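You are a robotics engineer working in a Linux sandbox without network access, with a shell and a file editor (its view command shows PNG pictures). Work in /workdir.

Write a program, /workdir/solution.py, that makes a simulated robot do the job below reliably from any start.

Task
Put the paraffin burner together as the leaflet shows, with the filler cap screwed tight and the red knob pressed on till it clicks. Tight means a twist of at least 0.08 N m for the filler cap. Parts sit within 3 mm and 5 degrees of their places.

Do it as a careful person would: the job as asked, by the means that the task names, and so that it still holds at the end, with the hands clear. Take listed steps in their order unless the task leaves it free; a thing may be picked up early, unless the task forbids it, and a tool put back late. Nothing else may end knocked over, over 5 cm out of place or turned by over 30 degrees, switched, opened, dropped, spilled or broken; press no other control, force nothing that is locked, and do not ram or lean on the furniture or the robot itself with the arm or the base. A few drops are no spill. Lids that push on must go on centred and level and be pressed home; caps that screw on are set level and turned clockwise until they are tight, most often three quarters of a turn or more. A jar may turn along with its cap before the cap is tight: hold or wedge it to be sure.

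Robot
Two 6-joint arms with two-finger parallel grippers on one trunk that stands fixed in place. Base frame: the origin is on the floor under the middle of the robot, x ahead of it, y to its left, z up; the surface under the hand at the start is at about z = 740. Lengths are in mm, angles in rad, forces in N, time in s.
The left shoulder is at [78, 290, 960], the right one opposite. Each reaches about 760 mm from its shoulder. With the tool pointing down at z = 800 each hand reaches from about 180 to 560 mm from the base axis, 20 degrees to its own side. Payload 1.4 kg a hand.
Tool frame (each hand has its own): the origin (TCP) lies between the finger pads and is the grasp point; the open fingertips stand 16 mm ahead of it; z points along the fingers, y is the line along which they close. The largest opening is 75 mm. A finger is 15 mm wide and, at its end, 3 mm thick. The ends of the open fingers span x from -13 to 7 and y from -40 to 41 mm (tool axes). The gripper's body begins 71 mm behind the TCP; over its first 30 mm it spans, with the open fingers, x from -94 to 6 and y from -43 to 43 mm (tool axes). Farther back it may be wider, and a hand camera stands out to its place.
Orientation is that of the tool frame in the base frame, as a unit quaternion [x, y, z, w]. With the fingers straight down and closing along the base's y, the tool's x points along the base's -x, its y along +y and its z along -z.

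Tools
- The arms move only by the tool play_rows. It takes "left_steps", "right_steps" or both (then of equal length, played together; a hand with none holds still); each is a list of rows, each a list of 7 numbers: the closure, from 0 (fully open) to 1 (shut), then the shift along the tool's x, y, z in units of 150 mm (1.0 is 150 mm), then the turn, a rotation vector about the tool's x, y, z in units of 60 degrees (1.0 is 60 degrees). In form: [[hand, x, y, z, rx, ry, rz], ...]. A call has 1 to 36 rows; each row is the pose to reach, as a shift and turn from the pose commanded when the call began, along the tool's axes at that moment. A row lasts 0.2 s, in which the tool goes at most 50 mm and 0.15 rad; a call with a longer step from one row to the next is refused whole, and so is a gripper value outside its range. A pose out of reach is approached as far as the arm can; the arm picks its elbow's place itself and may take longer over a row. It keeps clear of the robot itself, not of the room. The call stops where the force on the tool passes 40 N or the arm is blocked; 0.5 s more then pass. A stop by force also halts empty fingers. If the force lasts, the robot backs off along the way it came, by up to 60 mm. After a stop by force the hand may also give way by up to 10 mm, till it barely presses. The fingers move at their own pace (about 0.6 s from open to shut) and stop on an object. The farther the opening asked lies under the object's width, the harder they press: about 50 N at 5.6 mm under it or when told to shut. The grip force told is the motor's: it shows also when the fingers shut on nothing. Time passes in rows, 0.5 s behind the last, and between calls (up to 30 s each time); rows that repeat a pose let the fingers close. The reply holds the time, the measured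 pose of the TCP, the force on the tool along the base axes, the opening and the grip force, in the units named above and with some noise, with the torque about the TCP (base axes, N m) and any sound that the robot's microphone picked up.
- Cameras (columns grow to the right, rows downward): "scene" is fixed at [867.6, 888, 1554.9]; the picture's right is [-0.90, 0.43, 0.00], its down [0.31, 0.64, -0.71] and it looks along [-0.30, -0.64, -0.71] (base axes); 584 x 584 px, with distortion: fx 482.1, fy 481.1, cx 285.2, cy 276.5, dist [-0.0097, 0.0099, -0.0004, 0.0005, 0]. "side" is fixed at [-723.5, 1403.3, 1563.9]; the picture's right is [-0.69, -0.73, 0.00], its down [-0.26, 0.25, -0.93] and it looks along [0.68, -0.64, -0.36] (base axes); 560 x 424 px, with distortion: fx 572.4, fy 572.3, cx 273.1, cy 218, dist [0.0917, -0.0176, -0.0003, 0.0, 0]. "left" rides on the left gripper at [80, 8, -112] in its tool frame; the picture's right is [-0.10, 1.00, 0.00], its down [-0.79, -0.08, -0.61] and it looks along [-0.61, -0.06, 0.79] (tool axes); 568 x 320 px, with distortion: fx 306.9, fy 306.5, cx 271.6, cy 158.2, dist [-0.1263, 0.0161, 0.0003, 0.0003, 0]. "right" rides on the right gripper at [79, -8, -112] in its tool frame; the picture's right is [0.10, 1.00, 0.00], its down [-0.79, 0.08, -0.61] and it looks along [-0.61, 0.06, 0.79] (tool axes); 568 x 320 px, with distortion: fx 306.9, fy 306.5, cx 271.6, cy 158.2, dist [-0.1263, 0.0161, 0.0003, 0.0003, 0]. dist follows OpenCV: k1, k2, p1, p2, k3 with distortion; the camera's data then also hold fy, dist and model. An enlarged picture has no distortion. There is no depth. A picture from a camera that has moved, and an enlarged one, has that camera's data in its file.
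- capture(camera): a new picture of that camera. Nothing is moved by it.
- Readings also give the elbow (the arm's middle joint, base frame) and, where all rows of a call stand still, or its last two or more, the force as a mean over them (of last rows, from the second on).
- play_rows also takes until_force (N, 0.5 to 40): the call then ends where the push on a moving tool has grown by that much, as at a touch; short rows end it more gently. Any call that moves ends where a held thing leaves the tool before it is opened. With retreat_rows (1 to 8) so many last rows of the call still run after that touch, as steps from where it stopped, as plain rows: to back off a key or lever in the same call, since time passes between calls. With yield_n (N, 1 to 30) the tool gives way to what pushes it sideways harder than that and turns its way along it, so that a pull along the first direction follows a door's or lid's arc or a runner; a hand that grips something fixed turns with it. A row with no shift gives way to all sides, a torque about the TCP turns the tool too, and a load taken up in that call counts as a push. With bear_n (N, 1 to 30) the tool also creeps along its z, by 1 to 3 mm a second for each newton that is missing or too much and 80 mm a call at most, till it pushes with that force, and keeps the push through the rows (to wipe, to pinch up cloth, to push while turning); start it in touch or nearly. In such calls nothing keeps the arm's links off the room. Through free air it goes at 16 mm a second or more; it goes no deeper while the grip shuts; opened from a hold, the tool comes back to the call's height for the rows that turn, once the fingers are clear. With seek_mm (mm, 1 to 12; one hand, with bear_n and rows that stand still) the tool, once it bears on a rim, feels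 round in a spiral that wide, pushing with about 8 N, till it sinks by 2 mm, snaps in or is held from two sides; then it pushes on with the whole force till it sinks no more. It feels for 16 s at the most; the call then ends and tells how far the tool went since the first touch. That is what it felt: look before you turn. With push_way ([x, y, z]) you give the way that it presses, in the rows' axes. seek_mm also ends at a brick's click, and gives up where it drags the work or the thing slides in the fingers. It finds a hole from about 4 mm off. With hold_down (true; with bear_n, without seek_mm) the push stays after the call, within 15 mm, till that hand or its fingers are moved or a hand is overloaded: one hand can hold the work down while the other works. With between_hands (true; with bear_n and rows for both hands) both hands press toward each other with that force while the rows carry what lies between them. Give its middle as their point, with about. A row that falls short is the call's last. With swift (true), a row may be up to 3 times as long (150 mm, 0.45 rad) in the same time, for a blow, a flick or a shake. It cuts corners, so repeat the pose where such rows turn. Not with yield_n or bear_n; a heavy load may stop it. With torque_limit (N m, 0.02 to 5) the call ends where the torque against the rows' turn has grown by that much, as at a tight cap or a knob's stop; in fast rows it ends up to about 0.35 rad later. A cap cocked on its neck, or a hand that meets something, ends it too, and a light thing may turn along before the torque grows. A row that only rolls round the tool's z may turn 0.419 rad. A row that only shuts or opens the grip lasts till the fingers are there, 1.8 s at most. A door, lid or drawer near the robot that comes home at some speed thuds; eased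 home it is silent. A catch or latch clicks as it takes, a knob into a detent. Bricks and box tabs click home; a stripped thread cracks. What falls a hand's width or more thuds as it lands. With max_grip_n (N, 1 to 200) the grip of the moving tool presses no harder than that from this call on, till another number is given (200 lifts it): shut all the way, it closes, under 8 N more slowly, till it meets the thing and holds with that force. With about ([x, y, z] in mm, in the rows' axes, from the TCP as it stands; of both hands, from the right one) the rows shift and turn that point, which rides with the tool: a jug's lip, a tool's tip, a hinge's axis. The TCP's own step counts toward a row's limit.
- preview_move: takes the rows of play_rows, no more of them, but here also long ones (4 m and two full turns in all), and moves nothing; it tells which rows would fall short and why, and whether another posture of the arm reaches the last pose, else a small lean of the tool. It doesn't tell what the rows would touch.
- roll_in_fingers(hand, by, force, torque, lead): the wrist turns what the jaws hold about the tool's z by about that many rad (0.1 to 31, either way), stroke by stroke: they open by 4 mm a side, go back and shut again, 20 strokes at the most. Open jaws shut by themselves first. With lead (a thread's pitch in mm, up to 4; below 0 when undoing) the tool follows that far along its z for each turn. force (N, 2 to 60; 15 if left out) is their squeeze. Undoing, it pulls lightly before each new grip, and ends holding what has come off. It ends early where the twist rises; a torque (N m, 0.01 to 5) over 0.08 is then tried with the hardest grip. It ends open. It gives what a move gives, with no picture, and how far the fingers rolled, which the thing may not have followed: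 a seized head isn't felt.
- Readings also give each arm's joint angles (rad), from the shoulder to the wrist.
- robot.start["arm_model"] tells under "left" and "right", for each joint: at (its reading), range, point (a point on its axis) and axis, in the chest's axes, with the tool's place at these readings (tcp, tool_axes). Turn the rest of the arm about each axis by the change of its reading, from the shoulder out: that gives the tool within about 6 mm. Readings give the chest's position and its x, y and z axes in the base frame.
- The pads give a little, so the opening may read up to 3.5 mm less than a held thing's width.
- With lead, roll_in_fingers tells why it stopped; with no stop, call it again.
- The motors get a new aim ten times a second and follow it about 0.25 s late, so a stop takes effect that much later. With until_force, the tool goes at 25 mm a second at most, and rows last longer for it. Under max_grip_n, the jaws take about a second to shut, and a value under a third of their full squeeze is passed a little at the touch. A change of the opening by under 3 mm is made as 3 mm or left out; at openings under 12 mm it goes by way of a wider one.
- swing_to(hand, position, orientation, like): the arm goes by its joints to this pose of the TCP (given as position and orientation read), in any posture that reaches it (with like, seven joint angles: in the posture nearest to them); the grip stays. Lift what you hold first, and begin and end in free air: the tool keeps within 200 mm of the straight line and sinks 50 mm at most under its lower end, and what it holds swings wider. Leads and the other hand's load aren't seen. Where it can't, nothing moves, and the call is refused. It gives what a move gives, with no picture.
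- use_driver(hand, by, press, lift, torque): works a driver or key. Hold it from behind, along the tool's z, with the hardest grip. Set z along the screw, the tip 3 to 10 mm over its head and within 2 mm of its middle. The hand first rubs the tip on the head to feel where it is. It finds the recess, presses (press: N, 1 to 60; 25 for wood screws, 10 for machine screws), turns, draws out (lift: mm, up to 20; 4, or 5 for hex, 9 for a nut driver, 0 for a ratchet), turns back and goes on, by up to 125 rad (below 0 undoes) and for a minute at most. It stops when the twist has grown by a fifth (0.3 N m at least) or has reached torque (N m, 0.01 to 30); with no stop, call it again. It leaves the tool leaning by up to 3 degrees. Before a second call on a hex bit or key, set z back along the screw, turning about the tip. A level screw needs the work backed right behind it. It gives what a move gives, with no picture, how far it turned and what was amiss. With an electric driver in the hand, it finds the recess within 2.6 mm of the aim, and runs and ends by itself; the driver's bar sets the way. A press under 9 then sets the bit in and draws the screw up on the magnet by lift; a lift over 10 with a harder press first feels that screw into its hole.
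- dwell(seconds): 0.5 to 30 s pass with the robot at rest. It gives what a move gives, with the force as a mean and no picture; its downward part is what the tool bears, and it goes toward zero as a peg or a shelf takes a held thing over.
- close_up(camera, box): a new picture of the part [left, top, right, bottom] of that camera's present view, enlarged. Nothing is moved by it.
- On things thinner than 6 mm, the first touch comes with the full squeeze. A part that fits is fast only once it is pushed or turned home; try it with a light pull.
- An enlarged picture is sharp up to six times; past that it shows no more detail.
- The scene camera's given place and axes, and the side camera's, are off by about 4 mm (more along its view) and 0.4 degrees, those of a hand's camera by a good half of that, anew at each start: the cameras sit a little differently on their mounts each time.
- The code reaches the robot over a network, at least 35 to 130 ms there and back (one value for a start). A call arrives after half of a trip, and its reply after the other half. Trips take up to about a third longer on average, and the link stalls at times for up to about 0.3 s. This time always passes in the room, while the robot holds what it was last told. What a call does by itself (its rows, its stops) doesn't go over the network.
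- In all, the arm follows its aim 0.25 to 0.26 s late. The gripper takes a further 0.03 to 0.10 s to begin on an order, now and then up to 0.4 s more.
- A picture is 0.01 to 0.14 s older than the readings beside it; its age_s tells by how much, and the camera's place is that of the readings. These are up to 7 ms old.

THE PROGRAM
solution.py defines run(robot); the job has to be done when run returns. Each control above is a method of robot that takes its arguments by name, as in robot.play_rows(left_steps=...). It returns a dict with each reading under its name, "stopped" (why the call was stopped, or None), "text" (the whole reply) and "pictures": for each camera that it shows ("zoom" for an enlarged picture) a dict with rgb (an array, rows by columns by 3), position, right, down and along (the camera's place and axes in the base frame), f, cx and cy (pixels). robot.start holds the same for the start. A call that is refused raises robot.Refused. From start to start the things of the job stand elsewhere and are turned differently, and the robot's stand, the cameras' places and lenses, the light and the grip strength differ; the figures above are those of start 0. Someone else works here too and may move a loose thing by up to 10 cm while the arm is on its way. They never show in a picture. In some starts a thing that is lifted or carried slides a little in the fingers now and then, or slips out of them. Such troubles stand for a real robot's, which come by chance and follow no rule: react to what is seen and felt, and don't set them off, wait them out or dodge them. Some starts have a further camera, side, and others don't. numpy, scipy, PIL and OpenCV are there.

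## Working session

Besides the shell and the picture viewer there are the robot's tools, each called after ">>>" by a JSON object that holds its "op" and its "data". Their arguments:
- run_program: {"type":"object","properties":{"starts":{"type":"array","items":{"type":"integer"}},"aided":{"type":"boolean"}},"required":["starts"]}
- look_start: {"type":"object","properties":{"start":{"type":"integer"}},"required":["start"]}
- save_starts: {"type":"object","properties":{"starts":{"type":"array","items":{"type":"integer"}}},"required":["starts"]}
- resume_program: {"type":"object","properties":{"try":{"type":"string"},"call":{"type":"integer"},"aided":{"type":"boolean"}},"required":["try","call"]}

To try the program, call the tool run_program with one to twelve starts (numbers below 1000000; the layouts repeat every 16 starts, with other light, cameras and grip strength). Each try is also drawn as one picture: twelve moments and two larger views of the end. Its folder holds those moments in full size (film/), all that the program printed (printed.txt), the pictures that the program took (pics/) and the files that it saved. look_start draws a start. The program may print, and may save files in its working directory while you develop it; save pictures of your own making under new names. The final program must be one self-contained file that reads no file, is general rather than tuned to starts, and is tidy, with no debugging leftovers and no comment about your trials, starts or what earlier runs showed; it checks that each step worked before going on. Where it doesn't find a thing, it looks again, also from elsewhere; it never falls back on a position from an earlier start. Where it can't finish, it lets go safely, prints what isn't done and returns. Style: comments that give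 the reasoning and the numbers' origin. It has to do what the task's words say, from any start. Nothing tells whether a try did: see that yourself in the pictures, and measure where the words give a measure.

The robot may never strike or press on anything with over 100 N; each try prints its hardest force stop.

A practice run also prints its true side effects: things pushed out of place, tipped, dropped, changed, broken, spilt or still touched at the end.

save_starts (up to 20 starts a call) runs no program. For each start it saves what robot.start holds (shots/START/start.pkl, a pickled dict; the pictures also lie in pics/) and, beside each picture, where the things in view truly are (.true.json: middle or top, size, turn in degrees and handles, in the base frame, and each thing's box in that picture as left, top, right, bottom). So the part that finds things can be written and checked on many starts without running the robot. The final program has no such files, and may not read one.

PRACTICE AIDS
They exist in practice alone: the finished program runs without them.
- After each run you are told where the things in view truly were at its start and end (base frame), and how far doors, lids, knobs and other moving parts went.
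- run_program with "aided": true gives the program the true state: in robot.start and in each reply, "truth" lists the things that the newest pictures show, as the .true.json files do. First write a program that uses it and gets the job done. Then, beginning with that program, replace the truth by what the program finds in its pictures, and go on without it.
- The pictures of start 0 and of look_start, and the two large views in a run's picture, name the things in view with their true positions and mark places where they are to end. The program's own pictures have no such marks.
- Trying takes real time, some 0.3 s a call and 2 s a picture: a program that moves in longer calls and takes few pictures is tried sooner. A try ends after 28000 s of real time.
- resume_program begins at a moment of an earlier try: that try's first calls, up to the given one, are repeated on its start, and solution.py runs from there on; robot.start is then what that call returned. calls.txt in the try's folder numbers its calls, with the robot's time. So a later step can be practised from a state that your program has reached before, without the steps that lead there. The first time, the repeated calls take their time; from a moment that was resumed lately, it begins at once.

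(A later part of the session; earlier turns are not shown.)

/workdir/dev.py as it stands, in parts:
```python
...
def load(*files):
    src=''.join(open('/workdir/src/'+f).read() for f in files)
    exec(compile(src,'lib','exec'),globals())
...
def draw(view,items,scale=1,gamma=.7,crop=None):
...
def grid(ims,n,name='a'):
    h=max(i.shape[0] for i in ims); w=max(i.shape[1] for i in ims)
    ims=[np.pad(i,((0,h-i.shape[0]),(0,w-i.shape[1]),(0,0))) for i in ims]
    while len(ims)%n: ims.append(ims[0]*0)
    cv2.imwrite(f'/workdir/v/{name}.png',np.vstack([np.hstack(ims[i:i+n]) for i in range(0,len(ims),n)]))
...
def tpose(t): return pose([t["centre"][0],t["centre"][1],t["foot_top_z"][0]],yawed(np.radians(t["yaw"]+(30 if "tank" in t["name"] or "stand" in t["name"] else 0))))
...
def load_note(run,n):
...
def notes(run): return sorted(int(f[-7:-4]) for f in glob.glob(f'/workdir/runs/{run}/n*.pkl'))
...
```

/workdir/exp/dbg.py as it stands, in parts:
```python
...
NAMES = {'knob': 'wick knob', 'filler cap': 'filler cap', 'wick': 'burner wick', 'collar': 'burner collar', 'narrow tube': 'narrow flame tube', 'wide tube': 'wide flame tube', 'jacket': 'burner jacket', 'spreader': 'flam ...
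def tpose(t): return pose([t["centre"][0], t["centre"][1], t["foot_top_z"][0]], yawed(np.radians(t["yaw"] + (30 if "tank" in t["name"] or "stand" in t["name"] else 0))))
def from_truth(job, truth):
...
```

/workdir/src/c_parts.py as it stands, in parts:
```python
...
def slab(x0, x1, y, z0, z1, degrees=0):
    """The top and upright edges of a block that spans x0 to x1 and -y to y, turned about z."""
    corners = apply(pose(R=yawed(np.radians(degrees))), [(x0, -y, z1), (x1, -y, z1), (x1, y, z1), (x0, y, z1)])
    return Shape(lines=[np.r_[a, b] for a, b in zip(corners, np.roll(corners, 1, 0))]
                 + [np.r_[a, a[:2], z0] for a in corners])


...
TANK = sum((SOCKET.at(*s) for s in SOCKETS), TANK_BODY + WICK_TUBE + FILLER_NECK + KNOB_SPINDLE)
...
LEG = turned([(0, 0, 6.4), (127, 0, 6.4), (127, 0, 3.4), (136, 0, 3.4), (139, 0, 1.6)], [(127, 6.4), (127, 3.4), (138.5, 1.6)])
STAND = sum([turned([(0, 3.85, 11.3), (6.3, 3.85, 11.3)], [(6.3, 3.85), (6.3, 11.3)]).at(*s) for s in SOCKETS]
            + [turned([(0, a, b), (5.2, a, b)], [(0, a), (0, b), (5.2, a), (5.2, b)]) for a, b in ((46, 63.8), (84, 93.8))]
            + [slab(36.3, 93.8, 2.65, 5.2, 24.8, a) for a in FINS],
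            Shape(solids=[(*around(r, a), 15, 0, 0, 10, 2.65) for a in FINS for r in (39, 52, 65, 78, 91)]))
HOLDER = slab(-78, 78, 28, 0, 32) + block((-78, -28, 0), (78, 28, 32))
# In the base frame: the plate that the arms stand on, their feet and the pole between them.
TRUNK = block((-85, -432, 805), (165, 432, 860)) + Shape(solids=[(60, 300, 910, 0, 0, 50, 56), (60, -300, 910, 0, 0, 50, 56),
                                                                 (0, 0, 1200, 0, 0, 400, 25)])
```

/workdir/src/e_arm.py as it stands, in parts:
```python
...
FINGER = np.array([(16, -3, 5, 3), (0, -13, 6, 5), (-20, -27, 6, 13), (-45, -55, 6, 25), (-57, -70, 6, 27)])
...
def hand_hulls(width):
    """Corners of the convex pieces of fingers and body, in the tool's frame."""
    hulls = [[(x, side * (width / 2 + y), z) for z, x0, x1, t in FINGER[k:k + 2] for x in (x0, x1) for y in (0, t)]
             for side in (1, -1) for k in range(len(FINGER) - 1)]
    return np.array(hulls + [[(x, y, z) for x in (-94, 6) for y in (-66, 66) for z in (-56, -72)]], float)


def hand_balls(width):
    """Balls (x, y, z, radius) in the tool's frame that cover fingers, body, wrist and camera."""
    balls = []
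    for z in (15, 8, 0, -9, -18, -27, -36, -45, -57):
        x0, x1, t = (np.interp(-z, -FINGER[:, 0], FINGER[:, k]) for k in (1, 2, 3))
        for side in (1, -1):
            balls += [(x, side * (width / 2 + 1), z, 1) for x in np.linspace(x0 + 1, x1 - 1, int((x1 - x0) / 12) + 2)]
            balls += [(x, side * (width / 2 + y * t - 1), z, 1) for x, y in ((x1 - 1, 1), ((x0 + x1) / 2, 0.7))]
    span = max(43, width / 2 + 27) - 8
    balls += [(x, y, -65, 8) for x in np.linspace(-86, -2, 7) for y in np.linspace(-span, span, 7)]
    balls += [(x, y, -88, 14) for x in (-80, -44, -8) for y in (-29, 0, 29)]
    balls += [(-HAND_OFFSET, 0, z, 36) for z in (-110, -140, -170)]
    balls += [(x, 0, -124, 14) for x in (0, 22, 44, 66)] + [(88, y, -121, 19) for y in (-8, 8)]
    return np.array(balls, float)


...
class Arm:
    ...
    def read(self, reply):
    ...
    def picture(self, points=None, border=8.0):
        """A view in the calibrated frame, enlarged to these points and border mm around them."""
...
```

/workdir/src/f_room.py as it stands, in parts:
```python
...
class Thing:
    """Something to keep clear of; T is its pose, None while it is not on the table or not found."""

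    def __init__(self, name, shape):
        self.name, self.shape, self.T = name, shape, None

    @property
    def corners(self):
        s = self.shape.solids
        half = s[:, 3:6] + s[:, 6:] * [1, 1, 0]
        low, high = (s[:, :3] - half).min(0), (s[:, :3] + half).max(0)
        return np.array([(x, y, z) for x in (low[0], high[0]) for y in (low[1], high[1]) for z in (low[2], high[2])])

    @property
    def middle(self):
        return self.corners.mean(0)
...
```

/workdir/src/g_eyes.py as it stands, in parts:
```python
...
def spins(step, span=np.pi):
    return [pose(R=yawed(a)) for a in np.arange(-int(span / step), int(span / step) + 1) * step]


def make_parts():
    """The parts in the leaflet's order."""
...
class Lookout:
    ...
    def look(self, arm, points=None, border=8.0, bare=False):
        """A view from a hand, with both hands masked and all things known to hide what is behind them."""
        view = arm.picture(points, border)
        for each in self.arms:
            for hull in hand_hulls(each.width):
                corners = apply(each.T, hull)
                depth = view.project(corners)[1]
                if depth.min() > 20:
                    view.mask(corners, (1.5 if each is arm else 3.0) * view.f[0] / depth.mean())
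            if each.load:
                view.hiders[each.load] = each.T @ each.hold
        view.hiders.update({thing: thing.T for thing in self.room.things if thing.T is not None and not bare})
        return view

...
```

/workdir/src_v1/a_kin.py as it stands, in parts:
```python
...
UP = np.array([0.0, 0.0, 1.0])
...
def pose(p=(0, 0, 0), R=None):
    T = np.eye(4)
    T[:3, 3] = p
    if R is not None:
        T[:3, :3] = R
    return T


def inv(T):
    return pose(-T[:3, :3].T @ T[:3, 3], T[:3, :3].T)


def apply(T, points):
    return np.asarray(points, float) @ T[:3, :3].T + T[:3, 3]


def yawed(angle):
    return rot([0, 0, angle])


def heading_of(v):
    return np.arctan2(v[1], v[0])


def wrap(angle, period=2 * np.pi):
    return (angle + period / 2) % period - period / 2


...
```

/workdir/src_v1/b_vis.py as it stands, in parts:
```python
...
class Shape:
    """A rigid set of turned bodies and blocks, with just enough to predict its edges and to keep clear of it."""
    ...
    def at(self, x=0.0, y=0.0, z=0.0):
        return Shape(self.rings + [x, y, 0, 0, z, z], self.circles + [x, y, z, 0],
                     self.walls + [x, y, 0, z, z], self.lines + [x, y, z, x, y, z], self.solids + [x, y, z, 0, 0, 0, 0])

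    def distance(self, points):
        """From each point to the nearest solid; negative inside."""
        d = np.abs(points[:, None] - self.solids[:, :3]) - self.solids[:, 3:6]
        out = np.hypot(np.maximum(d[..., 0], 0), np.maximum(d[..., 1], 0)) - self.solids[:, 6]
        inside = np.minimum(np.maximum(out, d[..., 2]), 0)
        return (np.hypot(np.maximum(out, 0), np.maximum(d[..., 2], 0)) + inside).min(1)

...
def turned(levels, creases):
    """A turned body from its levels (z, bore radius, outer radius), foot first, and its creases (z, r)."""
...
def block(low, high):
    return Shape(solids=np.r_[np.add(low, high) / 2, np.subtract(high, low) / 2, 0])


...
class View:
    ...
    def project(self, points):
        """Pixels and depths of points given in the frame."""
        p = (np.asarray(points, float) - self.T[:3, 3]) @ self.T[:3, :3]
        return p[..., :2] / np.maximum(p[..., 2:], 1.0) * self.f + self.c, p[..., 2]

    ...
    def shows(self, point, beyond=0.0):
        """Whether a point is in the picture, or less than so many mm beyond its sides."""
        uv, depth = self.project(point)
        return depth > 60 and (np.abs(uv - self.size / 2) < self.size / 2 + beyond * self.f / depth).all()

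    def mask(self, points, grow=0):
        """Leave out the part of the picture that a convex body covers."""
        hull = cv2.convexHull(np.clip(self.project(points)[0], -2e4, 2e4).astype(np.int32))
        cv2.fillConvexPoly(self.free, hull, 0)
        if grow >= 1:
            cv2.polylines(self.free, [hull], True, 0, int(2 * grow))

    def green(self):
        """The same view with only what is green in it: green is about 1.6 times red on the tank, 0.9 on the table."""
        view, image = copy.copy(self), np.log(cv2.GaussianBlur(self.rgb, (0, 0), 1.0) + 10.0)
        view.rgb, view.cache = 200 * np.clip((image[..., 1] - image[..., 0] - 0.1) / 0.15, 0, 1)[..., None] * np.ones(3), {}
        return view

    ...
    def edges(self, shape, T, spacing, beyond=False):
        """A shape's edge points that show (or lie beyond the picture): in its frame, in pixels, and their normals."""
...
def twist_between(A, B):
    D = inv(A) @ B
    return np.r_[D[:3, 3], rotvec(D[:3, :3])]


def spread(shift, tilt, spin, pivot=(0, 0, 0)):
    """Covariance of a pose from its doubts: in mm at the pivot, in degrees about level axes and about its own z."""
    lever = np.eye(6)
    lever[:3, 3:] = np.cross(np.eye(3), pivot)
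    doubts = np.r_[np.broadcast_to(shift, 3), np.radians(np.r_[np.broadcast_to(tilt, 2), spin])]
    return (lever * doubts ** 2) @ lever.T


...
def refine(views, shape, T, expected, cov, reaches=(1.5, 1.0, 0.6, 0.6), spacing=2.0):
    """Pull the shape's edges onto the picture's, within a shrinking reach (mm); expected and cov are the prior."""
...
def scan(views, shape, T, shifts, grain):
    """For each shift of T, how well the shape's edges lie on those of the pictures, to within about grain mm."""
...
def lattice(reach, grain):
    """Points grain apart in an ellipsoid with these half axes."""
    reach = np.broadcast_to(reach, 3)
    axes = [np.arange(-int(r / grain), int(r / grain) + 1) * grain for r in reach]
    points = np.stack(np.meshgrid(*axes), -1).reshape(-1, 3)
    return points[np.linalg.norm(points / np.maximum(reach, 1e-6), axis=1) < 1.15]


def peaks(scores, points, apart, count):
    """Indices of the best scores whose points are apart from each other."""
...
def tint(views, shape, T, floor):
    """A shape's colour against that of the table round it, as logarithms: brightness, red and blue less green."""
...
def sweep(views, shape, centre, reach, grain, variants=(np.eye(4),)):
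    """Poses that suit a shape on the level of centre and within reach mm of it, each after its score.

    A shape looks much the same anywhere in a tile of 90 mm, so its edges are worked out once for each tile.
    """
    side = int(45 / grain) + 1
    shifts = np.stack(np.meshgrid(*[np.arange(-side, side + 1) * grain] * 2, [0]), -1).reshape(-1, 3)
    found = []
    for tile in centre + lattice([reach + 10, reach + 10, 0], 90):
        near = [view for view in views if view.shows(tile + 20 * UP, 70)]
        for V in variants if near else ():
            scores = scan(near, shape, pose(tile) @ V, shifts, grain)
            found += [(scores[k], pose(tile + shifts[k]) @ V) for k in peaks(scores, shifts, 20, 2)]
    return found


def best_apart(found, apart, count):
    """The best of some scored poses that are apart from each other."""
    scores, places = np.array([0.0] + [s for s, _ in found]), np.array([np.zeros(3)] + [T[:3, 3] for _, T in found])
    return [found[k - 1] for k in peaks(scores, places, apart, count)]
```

View /workdir/v/a.png

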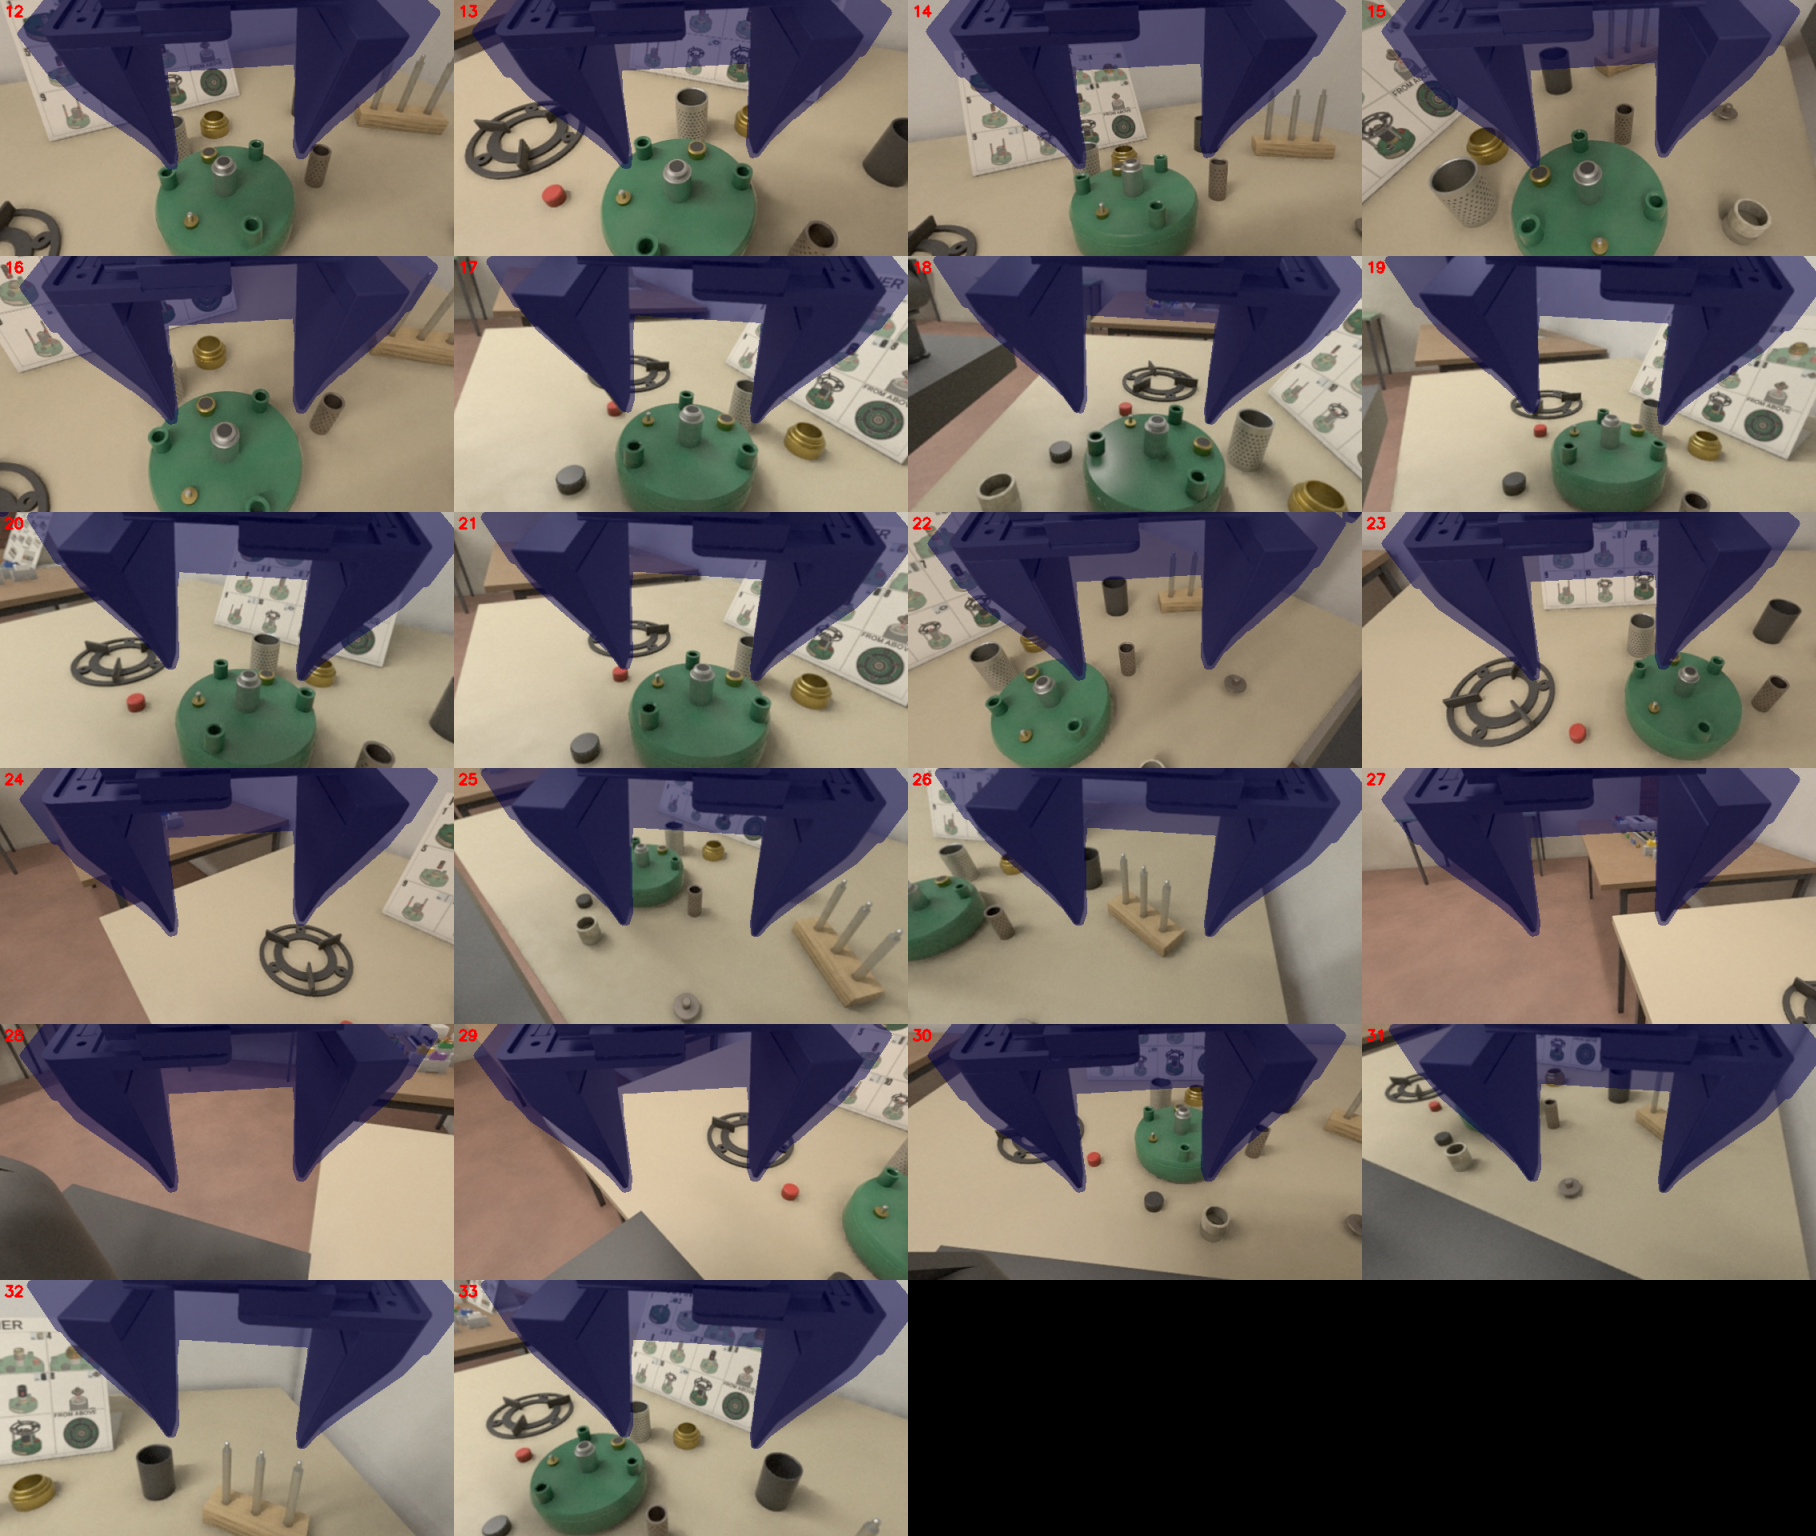

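```bash
cd /workdir && python3 - <<'E'
p='/workdir/src/e_arm.py'; s=open(p).read()
old=s[s.index("    hulls = [[(x, side * (width / 2 + y), z) for z, x0, x1, t in FINGER[k:k + 2]"):s.index("def hand_balls")]
new='''    sections = np.vstack([FINGER, (-71, -94, 6, 29)])
    hulls = [[(x, side * (width / 2 + y), z) for z, x0, x1, t in sections[k:k + 2] for x in (x0, x1) for y in (0, t)]
             for side in (1, -1) for k in range(len(FINGER))]
    return np.array(hulls + [[(x, y, z) for x in (-94, 6) for y in (-66, 66) for z in (-68, -90)]], float)


'''
s=s.replace(old,new); open(p,'w').write(s)
E
cat > exp/alb.py <<'E'
exec(open('/workdir/dev.py').read()); load('e_arm.py','f_room.py','g_eyes.py')
NAMES = {'knob': 'wick knob', 'filler cap': 'filler cap', 'wick': 'burner wick', 'collar': 'burner collar', 'narrow tube': 'narrow flame tube', 'wide tube': 'wide flame tube', 'jacket': 'burner jacket', 'spreader': 'flame spreader', 'leg': 'burner leg', 'pot stand': 'pot stand', 'tank': 'paraffin burner tank', 'leg holder': 'leg holder','leaflet':'burner leaflet'}
def album(run):
    tr=pickle.load(open(f'/workdir/runs/{run}/truth.pkl','rb')); V=[]
    for n in notes(run):
        tag,v,items,rest=load_note(run,n)
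        if tag=='album': V+=v; Tk=items[0][1]
    truth={}
    for t in tr['start']: truth.setdefault(t['name'],[]).append(tpose(t))
    for t in tr['truth']:
        if 'leaflet' in t['name']: truth[t['name']]=[tpose(t)]
    F=Tk@inv(truth[NAMES['tank']][0]); tank=Thing('tank',TANK); tank.T=Tk
    for v in V: v.hiders={tank:Tk}
    return V,tank,{k:[F@T for T in truth.get(n,[])] for k,n in NAMES.items()}
RUNS=['011_start%d'%s for s in (17,19,20,21,25,29,31,22)]
E
cat > /tmp/d1.py <<'E'
exec(open('/workdir/exp/alb.py').read())
for run in RUNS[int(sys.argv[1])::2][:2]:
    V,tank,truth=album(run); print(run,len(V))
    for part in make_parts()[:9]:
        t0=time.time(); z=tank.T[2,3]+(10 if part.shape is LEG else 0)
        found=best_apart(sweep(V,part.shape,np.r_[400,150,z],700,3.0),25,6); s=''
        for sc,T in found:
            d,n=min((np.linalg.norm(P[:2,3]-T[:2,3]),n) for n,L in truth.items() for P in L)
            s+=' %.2f:%s'%(sc,('*%.0f'%d if n==part.name and d<15 else n[:6] if d<100 else '-'))
        print('  %-12s'%part.name,s,tint(V,part.shape,truth[part.name][0],740),'%.0fs'%(time.time()-t0),flush=True)
E
(python3 /tmp/d1.py 0 > /tmp/o0 &) ; python3 /tmp/d1.py 1 > /tmp/o1; sleep 5; cat /tmp/o0 /tmp/o1
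```

```text
011_start17 22
  knob          0.41:tank 0.39:*4 0.30:filler 0.23:tank 0.22:narrow 0.21:- [-0.6   0.94  0.03] 5s
  filler cap    0.38:knob 0.38:*4 0.32:tank 0.27:tank 0.25:narrow 0.22:tank [-0.91 -0.07  0.17] 3s
  wick          0.34:*2 0.27:tank 0.22:narrow 0.19:tank 0.18:- 0.17:- [-0.15  0.   -0.  ] 4s
  collar        0.37:*1 0.23:- 0.23:tank 0.22:- 0.18:narrow 0.18:tank [-0.79  0.12 -0.54] 6s
  narrow tube   0.52:*6 0.38:tank 0.30:jacket 0.24:jacket 0.22:- 0.22:leg [-0.68  0.07  0.02] 4s
  wide tube     0.52:jacket 0.50:*2 0.24:leg 0.19:- 0.17:- 0.17:- [-0.38 -0.02  0.02] 4s
  jacket        0.57:*3 0.35:wide t 0.24:- 0.21:- 0.19:- 0.19:- [-1.09 -0.03  0.12] 5s
  spreader      0.36:tank 0.36:tank 0.27:tank 0.21:filler 0.20:- 0.20:knob [-0.58  0.02  0.05] 3s
  leg           0.29:- 0.29:leg 0.26:leg 0.23:- 0.23:- 0.23:jacket [-0.08 -0.01  0.01] 4s
011_start20 22
  knob          0.42:tank 0.40:*1 0.31:filler 0.21:- 0.20:spread 0.19:- [-0.63  0.9   0.03] 4s
  filler cap    0.40:*2 0.37:knob 0.37:tank 0.27:spread 0.20:- 0.20:narrow [-0.48 -0.05  0.16] 3s
  wick          0.32:*1 0.31:tank 0.24:collar 0.18:- 0.18:- 0.18:- [-0.54  0.03 -0.01] 4s
  collar        0.39:tank 0.33:*2 0.27:tank 0.24:- 0.22:- 0.21:tank [-0.74  0.12 -0.56] 6s
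  narrow tube   0.47:*2 0.27:- 0.24:tank 0.23:jacket 0.21:- 0.21:- [-0.64  0.06  0.  ] 4s
  wide tube     0.51:jacket 0.49:*1 0.26:- 0.24:- 0.21:- 0.19:- [-0.21  0.03  0.  ] 4s
  jacket        0.60:*4 0.29:wide t 0.23:- 0.23:- 0.22:- 0.20:- [-1.11 -0.01  0.1 ] 5s
  spreader      0.45:tank 0.28:*3 0.23:- 0.20:filler 0.19:knob 0.18:- [-0.62  0.03  0.09] 3s
011_start19 22
  knob          0.43:*4 0.20:pot st 0.19:collar 0.19:pot st 0.19:pot st 0.17:collar [-0.39  0.74  0.09] 4s
  filler cap    0.35:knob 0.21:collar 0.20:- 0.18:spread 0.18:pot st 0.18:pot st [-0.02 -0.02 -0.  ] 2s
  wick          0.38:tank 0.25:*2 0.17:- 0.17:collar 0.16:pot st 0.16:pot st [-0.16  0.01  0.05] 3s
  collar        0.23:leafle 0.18:tank 0.17:- 0.15:- 0.15:- 0.15:jacket [-0.5   0.09 -0.25] 5s
  narrow tube   0.41:*6 0.33:tank 0.25:- 0.21:- 0.20:tank 0.20:wide t [-0.63  0.06  0.  ] 3s
  wide tube     0.51:jacket 0.23:- 0.23:- 0.22:- 0.22:*2 0.21:- [ 0.49 -0.04  0.12] 4s
  jacket        0.54:*2 0.22:- 0.21:- 0.20:- 0.20:- 0.20:- [-1.07 -0.01  0.08] 4s
  spreader      0.38:tank 0.19:leafle 0.18:collar 0.17:collar 0.17:pot st 0.16:- [-0.46  0.04  0.1 ] 3s
  leg           0.30:*9 0.27:*12 0.26:leg 0.23:- 0.21:- 0.20:leg [-0.12  0.02 -0.01] 4s
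011_start21 22
  knob          0.55:tank 0.29:filler 0.27:*2 0.24:spread 0.22:tank 0.20:- [-0.52  0.9   0.08] 4s
  filler cap    0.54:tank 0.42:tank 0.38:*2 0.33:tank 0.28:spread 0.28:knob [-0.88 -0.05  0.14] 3s
  wick          0.42:tank 0.25:*0 0.25:tank 0.23:tank 0.21:collar 0.18:- [-0.15 -0.03  0.02] 4s
  collar        0.29:tank 0.24:tank 0.23:*6 0.23:- 0.23:- 0.18:jacket [-0.72  0.11 -0.51] 6s
  narrow tube   0.41:*2 0.23:tank 0.22:jacket 0.20:tank 0.19:- 0.19:jacket [-0.65  0.05  0.01] 4s
  wide tube     0.43:jacket 0.42:*3 0.25:- 0.19:leg 0.19:- 0.18:- [-0.44 -0.01  0.02] 4s
  jacket        0.43:*6 0.32:wide t 0.21:- 0.19:- 0.18:pot st 0.17:- [-1.1  -0.03  0.06] 5s
  spreader      0.39:tank 0.26:tank 0.26:- 0.26:tank 0.24:*7 0.19:- [-0.45  0.01  0.08] 3s
  leg           0.33:- 0.32:- 0.30:- 0.29:- 0.28:- 0.25:jacket [-0.39  0.03 -0.01] 4s
```

```bash
cd /workdir && cat > /tmp/l1.py <<'E'
exec(open('/workdir/exp/alb.py').read())
def make(p):
    c=[(-p['w'],p['y0'],p['z0']),(p['w'],p['y0'],p['z0']),(p['w'],p['y1'],p['z1']),(-p['w'],p['y1'],p['z1'])]
    return Shape(lines=[np.r_[a,b] for a,b in zip(c,np.roll(c,1,0))])
par=dict(w=210,y0=-96,z0=1,y1=40,z1=265)
ims=[]
for run in ('011_start19','011_start22'):
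    V,tank,truth=album(run); print([ (t['size'],t['foot_top_z']) for t in pickle.load(open(f'runs/{run}/truth.pkl','rb'))['truth'] if 'leaflet' in t['name']])
    if not truth['leaflet']: continue
    T=truth['leaflet'][0]
    V=sorted(V,key=lambda v:-len(v.edges(make(par),T,5)[0]))[:6]
    ims+=[draw(v,[(make(par),T)])[::-1,::-1] for v in V]
grid(ims,3)
E
python3 /tmp/l1.py
```

```text
[]
[]
```

View /workdir/v/a.png

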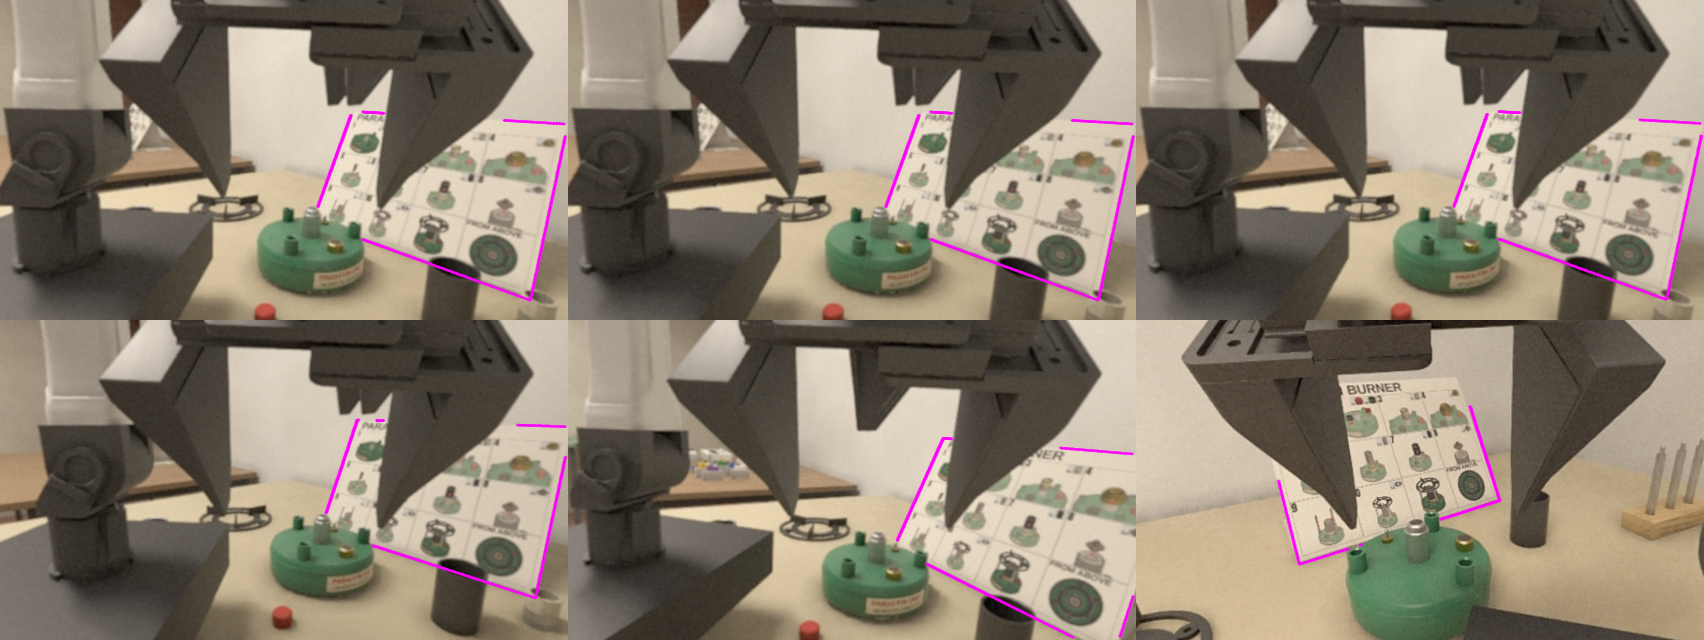

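```bash
cd /workdir && cat > /tmp/l2.py <<'E'
exec(open('/workdir/exp/alb.py').read())
def make(p):
    c=[(-p['w'],p['y0'],p['z0']),(p['w'],p['y0'],p['z0']),(p['w'],p['y1'],p['z1']),(-p['w'],p['y1'],p['z1'])]
    return Shape(lines=[np.r_[a,b] for a,b in zip(c,np.roll(c,1,0))])
V,tank,truth=album('011_start19'); T=truth['leaflet'][0]
print([t for t in pickle.load(open(f'runs/011_start19/truth.pkl','rb'))['start'] if 'leaflet' in t['name']])
for y1 in range(30,110,8):
    par=dict(w=210,y0=-96,z0=1,y1=y1,z1=265)
    f=refine(V,make(par),T,T,spread([8,8,1],.1,1.5),reaches=(8,5,3,2)); print(y1,round(f.support,3),twist_between(T,f.T)*[1,1,1,57,57,57])
E
python3 /tmp/l2.py
```

```text
[{'name': 'burner leaflet', 'centre': [540.0, 669.0, 873.0], 'size': [420.0, 193.0, 265.0], 'yaw': -41.0, 'tilt': 0, 'foot_top_z': [740.0, 1005.0]}]
30 0.335 [ 0.63 -0.33 -1.37  0.08 -0.21 -0.44]
38 0.342 [ 0.38 -0.14 -1.49  0.06 -0.17 -0.33]
46 0.37 [-0.05 -0.59 -1.3   0.04 -0.06 -0.09]
54 0.417 [-0.45 -2.07 -0.61  0.06  0.04  0.23]
62 0.418 [-0.6  -4.31  0.08  0.11  0.07  0.53]
70 0.336 [-0.5  -3.89  0.05  0.01  0.07  0.29]
78 0.336 [-0.52 -3.75 -0.02  0.01  0.08  0.32]
86 0.327 [-0.51 -3.43 -0.1   0.03  0.07  0.3 ]
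94 0.316 [-0.19 -2.11 -0.67  0.06 -0.05  0.03]
102 0.321 [ 0.02 -1.35 -1.07  0.06 -0.13 -0.15]
```

```bash
cd /workdir && python3 - <<'E'
p='/workdir/src/b_vis.py'; s=open(p).read()
old=s[s.index("    def mask(self, points, grow=0):"):s.index("    def green(self):")]
new='''    def mask(self, corners, grow=0.0):
        """Leave out the part of the picture that a convex body covers, and grow mm more."""
        ahead = self.project(corners)[1] - 25
        cuts = [a + (b - a) * s / (s - t) for a, s in zip(corners, ahead) for b, t in zip(corners, ahead) if s > 0 > t]
        if ahead.max() > 0:
            uv, depth = self.project(np.vstack([corners[ahead > 0]] + cuts))
            hull = cv2.convexHull(uv.astype(np.int32))
            cv2.fillConvexPoly(self.free, hull, 0)
            cv2.polylines(self.free, [hull], True, 0, int(np.clip(2 * grow * self.f[0] / depth.mean(), 1, 200)))

'''
s=s.replace(old,new)
old=s[s.index("    A shape looks much the same anywhere in a tile"):s.index("def best_apart")]
new='''    A shape looks much the same anywhere in a tile of 30 grains, so its edges are worked out once for each tile.
    """
    shifts = np.stack(np.meshgrid(*[np.arange(-15, 16) * grain] * 2, [0]), -1).reshape(-1, 3)
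    found = []
    for tile in centre + lattice([reach + 10, reach + 10, 0], 30 * grain):
        near = [view for view in views if view.shows(tile + 20 * UP, 23 * grain)]
        for V in variants if near else ():
            scores = scan(near, shape, pose(tile) @ V, shifts, grain)
            found += [(scores[k], pose(tile + shifts[k]) @ V) for k in peaks(scores, shifts, 7 * grain, 2)]
    return found


'''
s=s.replace(old,new)
s=s.replace('''    def distance(self, points):
        """From each point''','''    def boxes(self):
        """The corners of a box round each solid."""
        signs = np.array([(x, y, z) for x in (-1, 1) for y in (-1, 1) for z in (-1, 1)])
        return self.solids[:, None, :3] + signs * (self.solids[:, 3:6] + self.solids[:, 6:] * [1, 1, 0])[:, None]

    def distance(self, points):
        """From each point''')
open(p,'w').write(s)
p='/workdir/src/c_parts.py'; s=open(p).read()
s=s.replace('''HOLDER = slab(-78, 78, 28, 0, 32) + block((-78, -28, 0), (78, 28, 32))
''','''STAND_RINGS = Shape(STAND.rings[3:], STAND.circles[6:], solids=STAND.solids[3:5])
SLOTS = [np.array([x, 0, 10.0]) for x in (-50, 0, 50)]      # where the legs stand in their holder
HOLDER = slab(-78, 78, 28, 0, 32) + block((-78, -28, 0), (78, 28, 32))
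FULL_HOLDER = sum((turned([(32, 0, 6.4), (137, 0, 6.4)], [(137, 6.4)]).at(*slot[:2]) for slot in SLOTS), HOLDER)

# The leaflet leans back by 30 degrees on its prop.
PAGE = np.array([(-210, -96, 1), (210, -96, 1), (210, 57, 265), (-210, 57, 265)], float)
LEAFLET = sum((block((-210, -96 + 0.58 * z, 0), (210, 96, z + 15)) for z in range(0, 265, 15)),
              Shape(lines=np.c_[PAGE, np.roll(PAGE, 1, 0)]))
''')
open(p,'w').write(s)
p='/workdir/src/f_room.py'; s=open(p).read()
old=s[s.index("        s = self.shape.solids\n"):s.index("    @property\n    def middle")]
new='''        low, high = self.shape.boxes().min((0, 1)), self.shape.boxes().max((0, 1))
        return block(low, high).boxes()[0]

'''
s=s.replace(old,new); open(p,'w').write(s)
p='/workdir/src/g_eyes.py'; s=open(p).read()
old=s[s.index("            for hull in hand_hulls(each.width):"):s.index("            if each.load:\n                view.hiders")]
new='''            for hull in hand_hulls(each.width):
                view.mask(apply(each.T, hull), 2.0 if each is arm else 3.0)
'''
s=s.replace(old,new).replace('''        view = arm.picture(points, border)
''','''        view = arm.picture(points, border)
        for box in TRUNK.boxes():
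            view.mask(box)
''')
open(p,'w').write(s)
p='/workdir/exp/alb.py'; s=open(p).read()
s=s.replace("    for v in V: v.hiders={tank:Tk}","    for v in V:\n        v.hiders={tank:Tk}\n        for b in TRUNK.boxes(): v.mask(b)")
open(p,'w').write(s)
E
cat > /tmp/d2.py <<'E'
exec(open('/workdir/exp/alb.py').read())
for run in RUNS[int(sys.argv[1])::2]:
    V,tank,truth=album(run); print(run,len(V)); c=tank.T[:3,3]
    t0=time.time(); h=heading_of(c)-np.pi/2
    F=best_apart(sweep(V,LEAFLET,c,500,8.0,[pose(R=yawed(h))@S for S in spins(0.08,0.9)]),100,3)
    print('  leaflet',[(round(s,2),T[:2,3].round(),round(np.degrees(heading_of(T[:,0])))) for s,T in F],[(T[:2,3].round(),round(np.degrees(heading_of(T[:,0])))) for T in truth['leaflet']],[round(refine(V,LEAFLET,T,T,spread([15,15,1],.1,4),(12,8,5,3,2),6.).support,2) for s,T in F],'%.0fs'%(time.time()-t0))
    for name,shape,g,var in (('leg holder',FULL_HOLDER,5.,spins(0.15,1.55)),('pot stand',STAND_RINGS,4.,[np.eye(4)])):
        t0=time.time(); F=best_apart(sweep(V,shape,np.r_[400,150,c[2]],700,g,var),100,4); P=truth[name][0]
        print('  ',name,[(round(s,2),round(np.linalg.norm(T[:2,3]-P[:2,3])),round(np.degrees(wrap(heading_of(T[:,0])-heading_of(P[:,0]),np.pi)))) for s,T in F],tint(V,shape,P,740),'%.0fs'%(time.time()-t0),flush=True)
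E
(python3 /tmp/d2.py 0 > /tmp/o0 2>&1 &) ; python3 /tmp/d2.py 1 > /tmp/o1 2>&1; sleep 8; cat /tmp/o0 /tmp/o1 | sed 's/np.float64//g; s/array//g'
```

```text
011_start17 22
  leaflet [((0.49), ([-21.,  66.]), -13), ((0.49), ([835.,  18.]), -100), ((0.37), ([275., 498.]), -91)] [] [0.15, 0.39, 0.19] 11s
   leg holder [((0.34), 375, -50), ((0.23), 382, -42), ((0.23), 545, -16), ((0.23), 666, -16)] [-0.29 -0.    0.  ] 51s
   pot stand [((0.4), 5, 7), ((0.36), 791, 7), ((0.32), 687, 7), ((0.25), 374, 7)] [-1.08 -0.03  0.11] 7s
011_start20 22
  leaflet [((0.44), ([855., 257.]), -86), ((0.38), ([271., 625.]), -91), ((0.3), ([ 231., -327.]), -17)] [] [0.56, 0.21, 0.1] 11s
   leg holder [((0.29), 7, 4), ((0.2), 578, 46), ((0.2), 477, 12), ((0.18), 384, 72)] [-0.31 -0.    0.01] 55s
   pot stand [((0.48), 560, 74), ((0.42), 3, 74), ((0.32), 503, 74), ((0.32), 660, 74)] [-1.09 -0.04  0.14] 8s
011_start25 22
  leaflet [((0.38), ([830., 346.]), -92), ((0.36), ([134.,  50.]), -92), ((0.31), ([1174.,   -6.]), -87)] [] [0.44, 0.29, 0.36] 13s
   leg holder [((0.37), 548, -14), ((0.33), 404, -22), ((0.3), 322, -30), ((0.28), 338, -22)] [-0.36  0.01  0.01] 52s
   pot stand [((0.43), 561, 20), ((0.42), 6, 20), ((0.4), 730, 20), ((0.38), 471, 20)] [-1.19 -0.01  0.08] 7s
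011_start31 22
  leaflet [((0.41), ([797., 305.]), -94), ((0.26), ([1133.,  -31.]), -85), ((0.22), ([141., 121.]), -39)] [] [0.38, 0.14, 0.03] 12s
   leg holder [((0.29), 365, 6), ((0.28), 558, 22), ((0.25), 384, 6), ((0.25), 7, -3)] [-0.28 -0.    0.03] 52s
   pot stand [((0.46), 547, -81), ((0.4), 7, -81), ((0.38), 461, -81), ((0.33), 643, -81)] [-1.1  -0.05  0.11] 7s
011_start19 22
  leaflet [((0.43), ([-45., 306.]), -52), ((0.39), ([-125.,  394.]), -52), ((0.37), ([531., 674.]), -42)] [(([528., 672.]), -41)] [0.19, 0.17, 0.45] 11s
   leg holder [((0.24), 9, 0), ((0.19), 655, 0), ((0.18), 505, 8), ((0.17), 413, -26)] [-0.1  -0.01  0.01] 44s
   pot stand [((0.5), 346, -40), ((0.37), 6, -40), ((0.27), 714, -40), ((0.26), 440, -40)] [-1.01 -0.07  0.08] 6s
011_start21 22
  leaflet [((0.37), ([847., 227.]), -89), ((0.25), ([847., 107.]), -98), ((0.23), ([263., 595.]), -89)] [] [0.33, 0.18, 0.07] 13s
   leg holder [((0.27), 7, 0), ((0.25), 896, -9), ((0.16), 609, 25), ((0.15), 299, -86)] [-0.35  0.01 -0.  ] 52s
   pot stand [((0.39), 2, -4), ((0.37), 543, -4), ((0.29), 349, -4), ((0.18), 180, -4)] [-1.15 -0.02  0.11] 7s
011_start29 22
  leaflet [((0.39), ([797.,  39.]), -99), ((0.26), ([ 893., -257.]), -48), ((0.25), ([ 757., -137.]), -103)] [] [0.44, 0.1, 0.28] 13s
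   leg holder [((0.35), 445, -36), ((0.27), 353, -11), ((0.22), 336, 83), ((0.22), 5, -3)] [-0.38  0.01 -0.02] 55s
   pot stand [((0.43), 5, 59), ((0.42), 285, 59), ((0.39), 720, 59), ((0.37), 558, 59)] [-1.   -0.05  0.12] 8s
011_start22 22
  leaflet [((0.37), ([837., 288.]), -108), ((0.23), ([277., 720.]), -89), ((0.23), ([845., 144.]), -16)] [] [0.23, 0.18, 0.07] 14s
   leg holder [((0.27), 687, -31), ((0.25), 8, 3), ((0.2), 488, -22), ((0.16), 925, -22)] [-0.34  0.01  0.05] 54s
   pot stand [((0.37), 24, -58), ((0.34), 679, -58), ((0.29), 842, -58), ((0.27), 707, -58)] [-0.96  0.01  0.07] 7s
```

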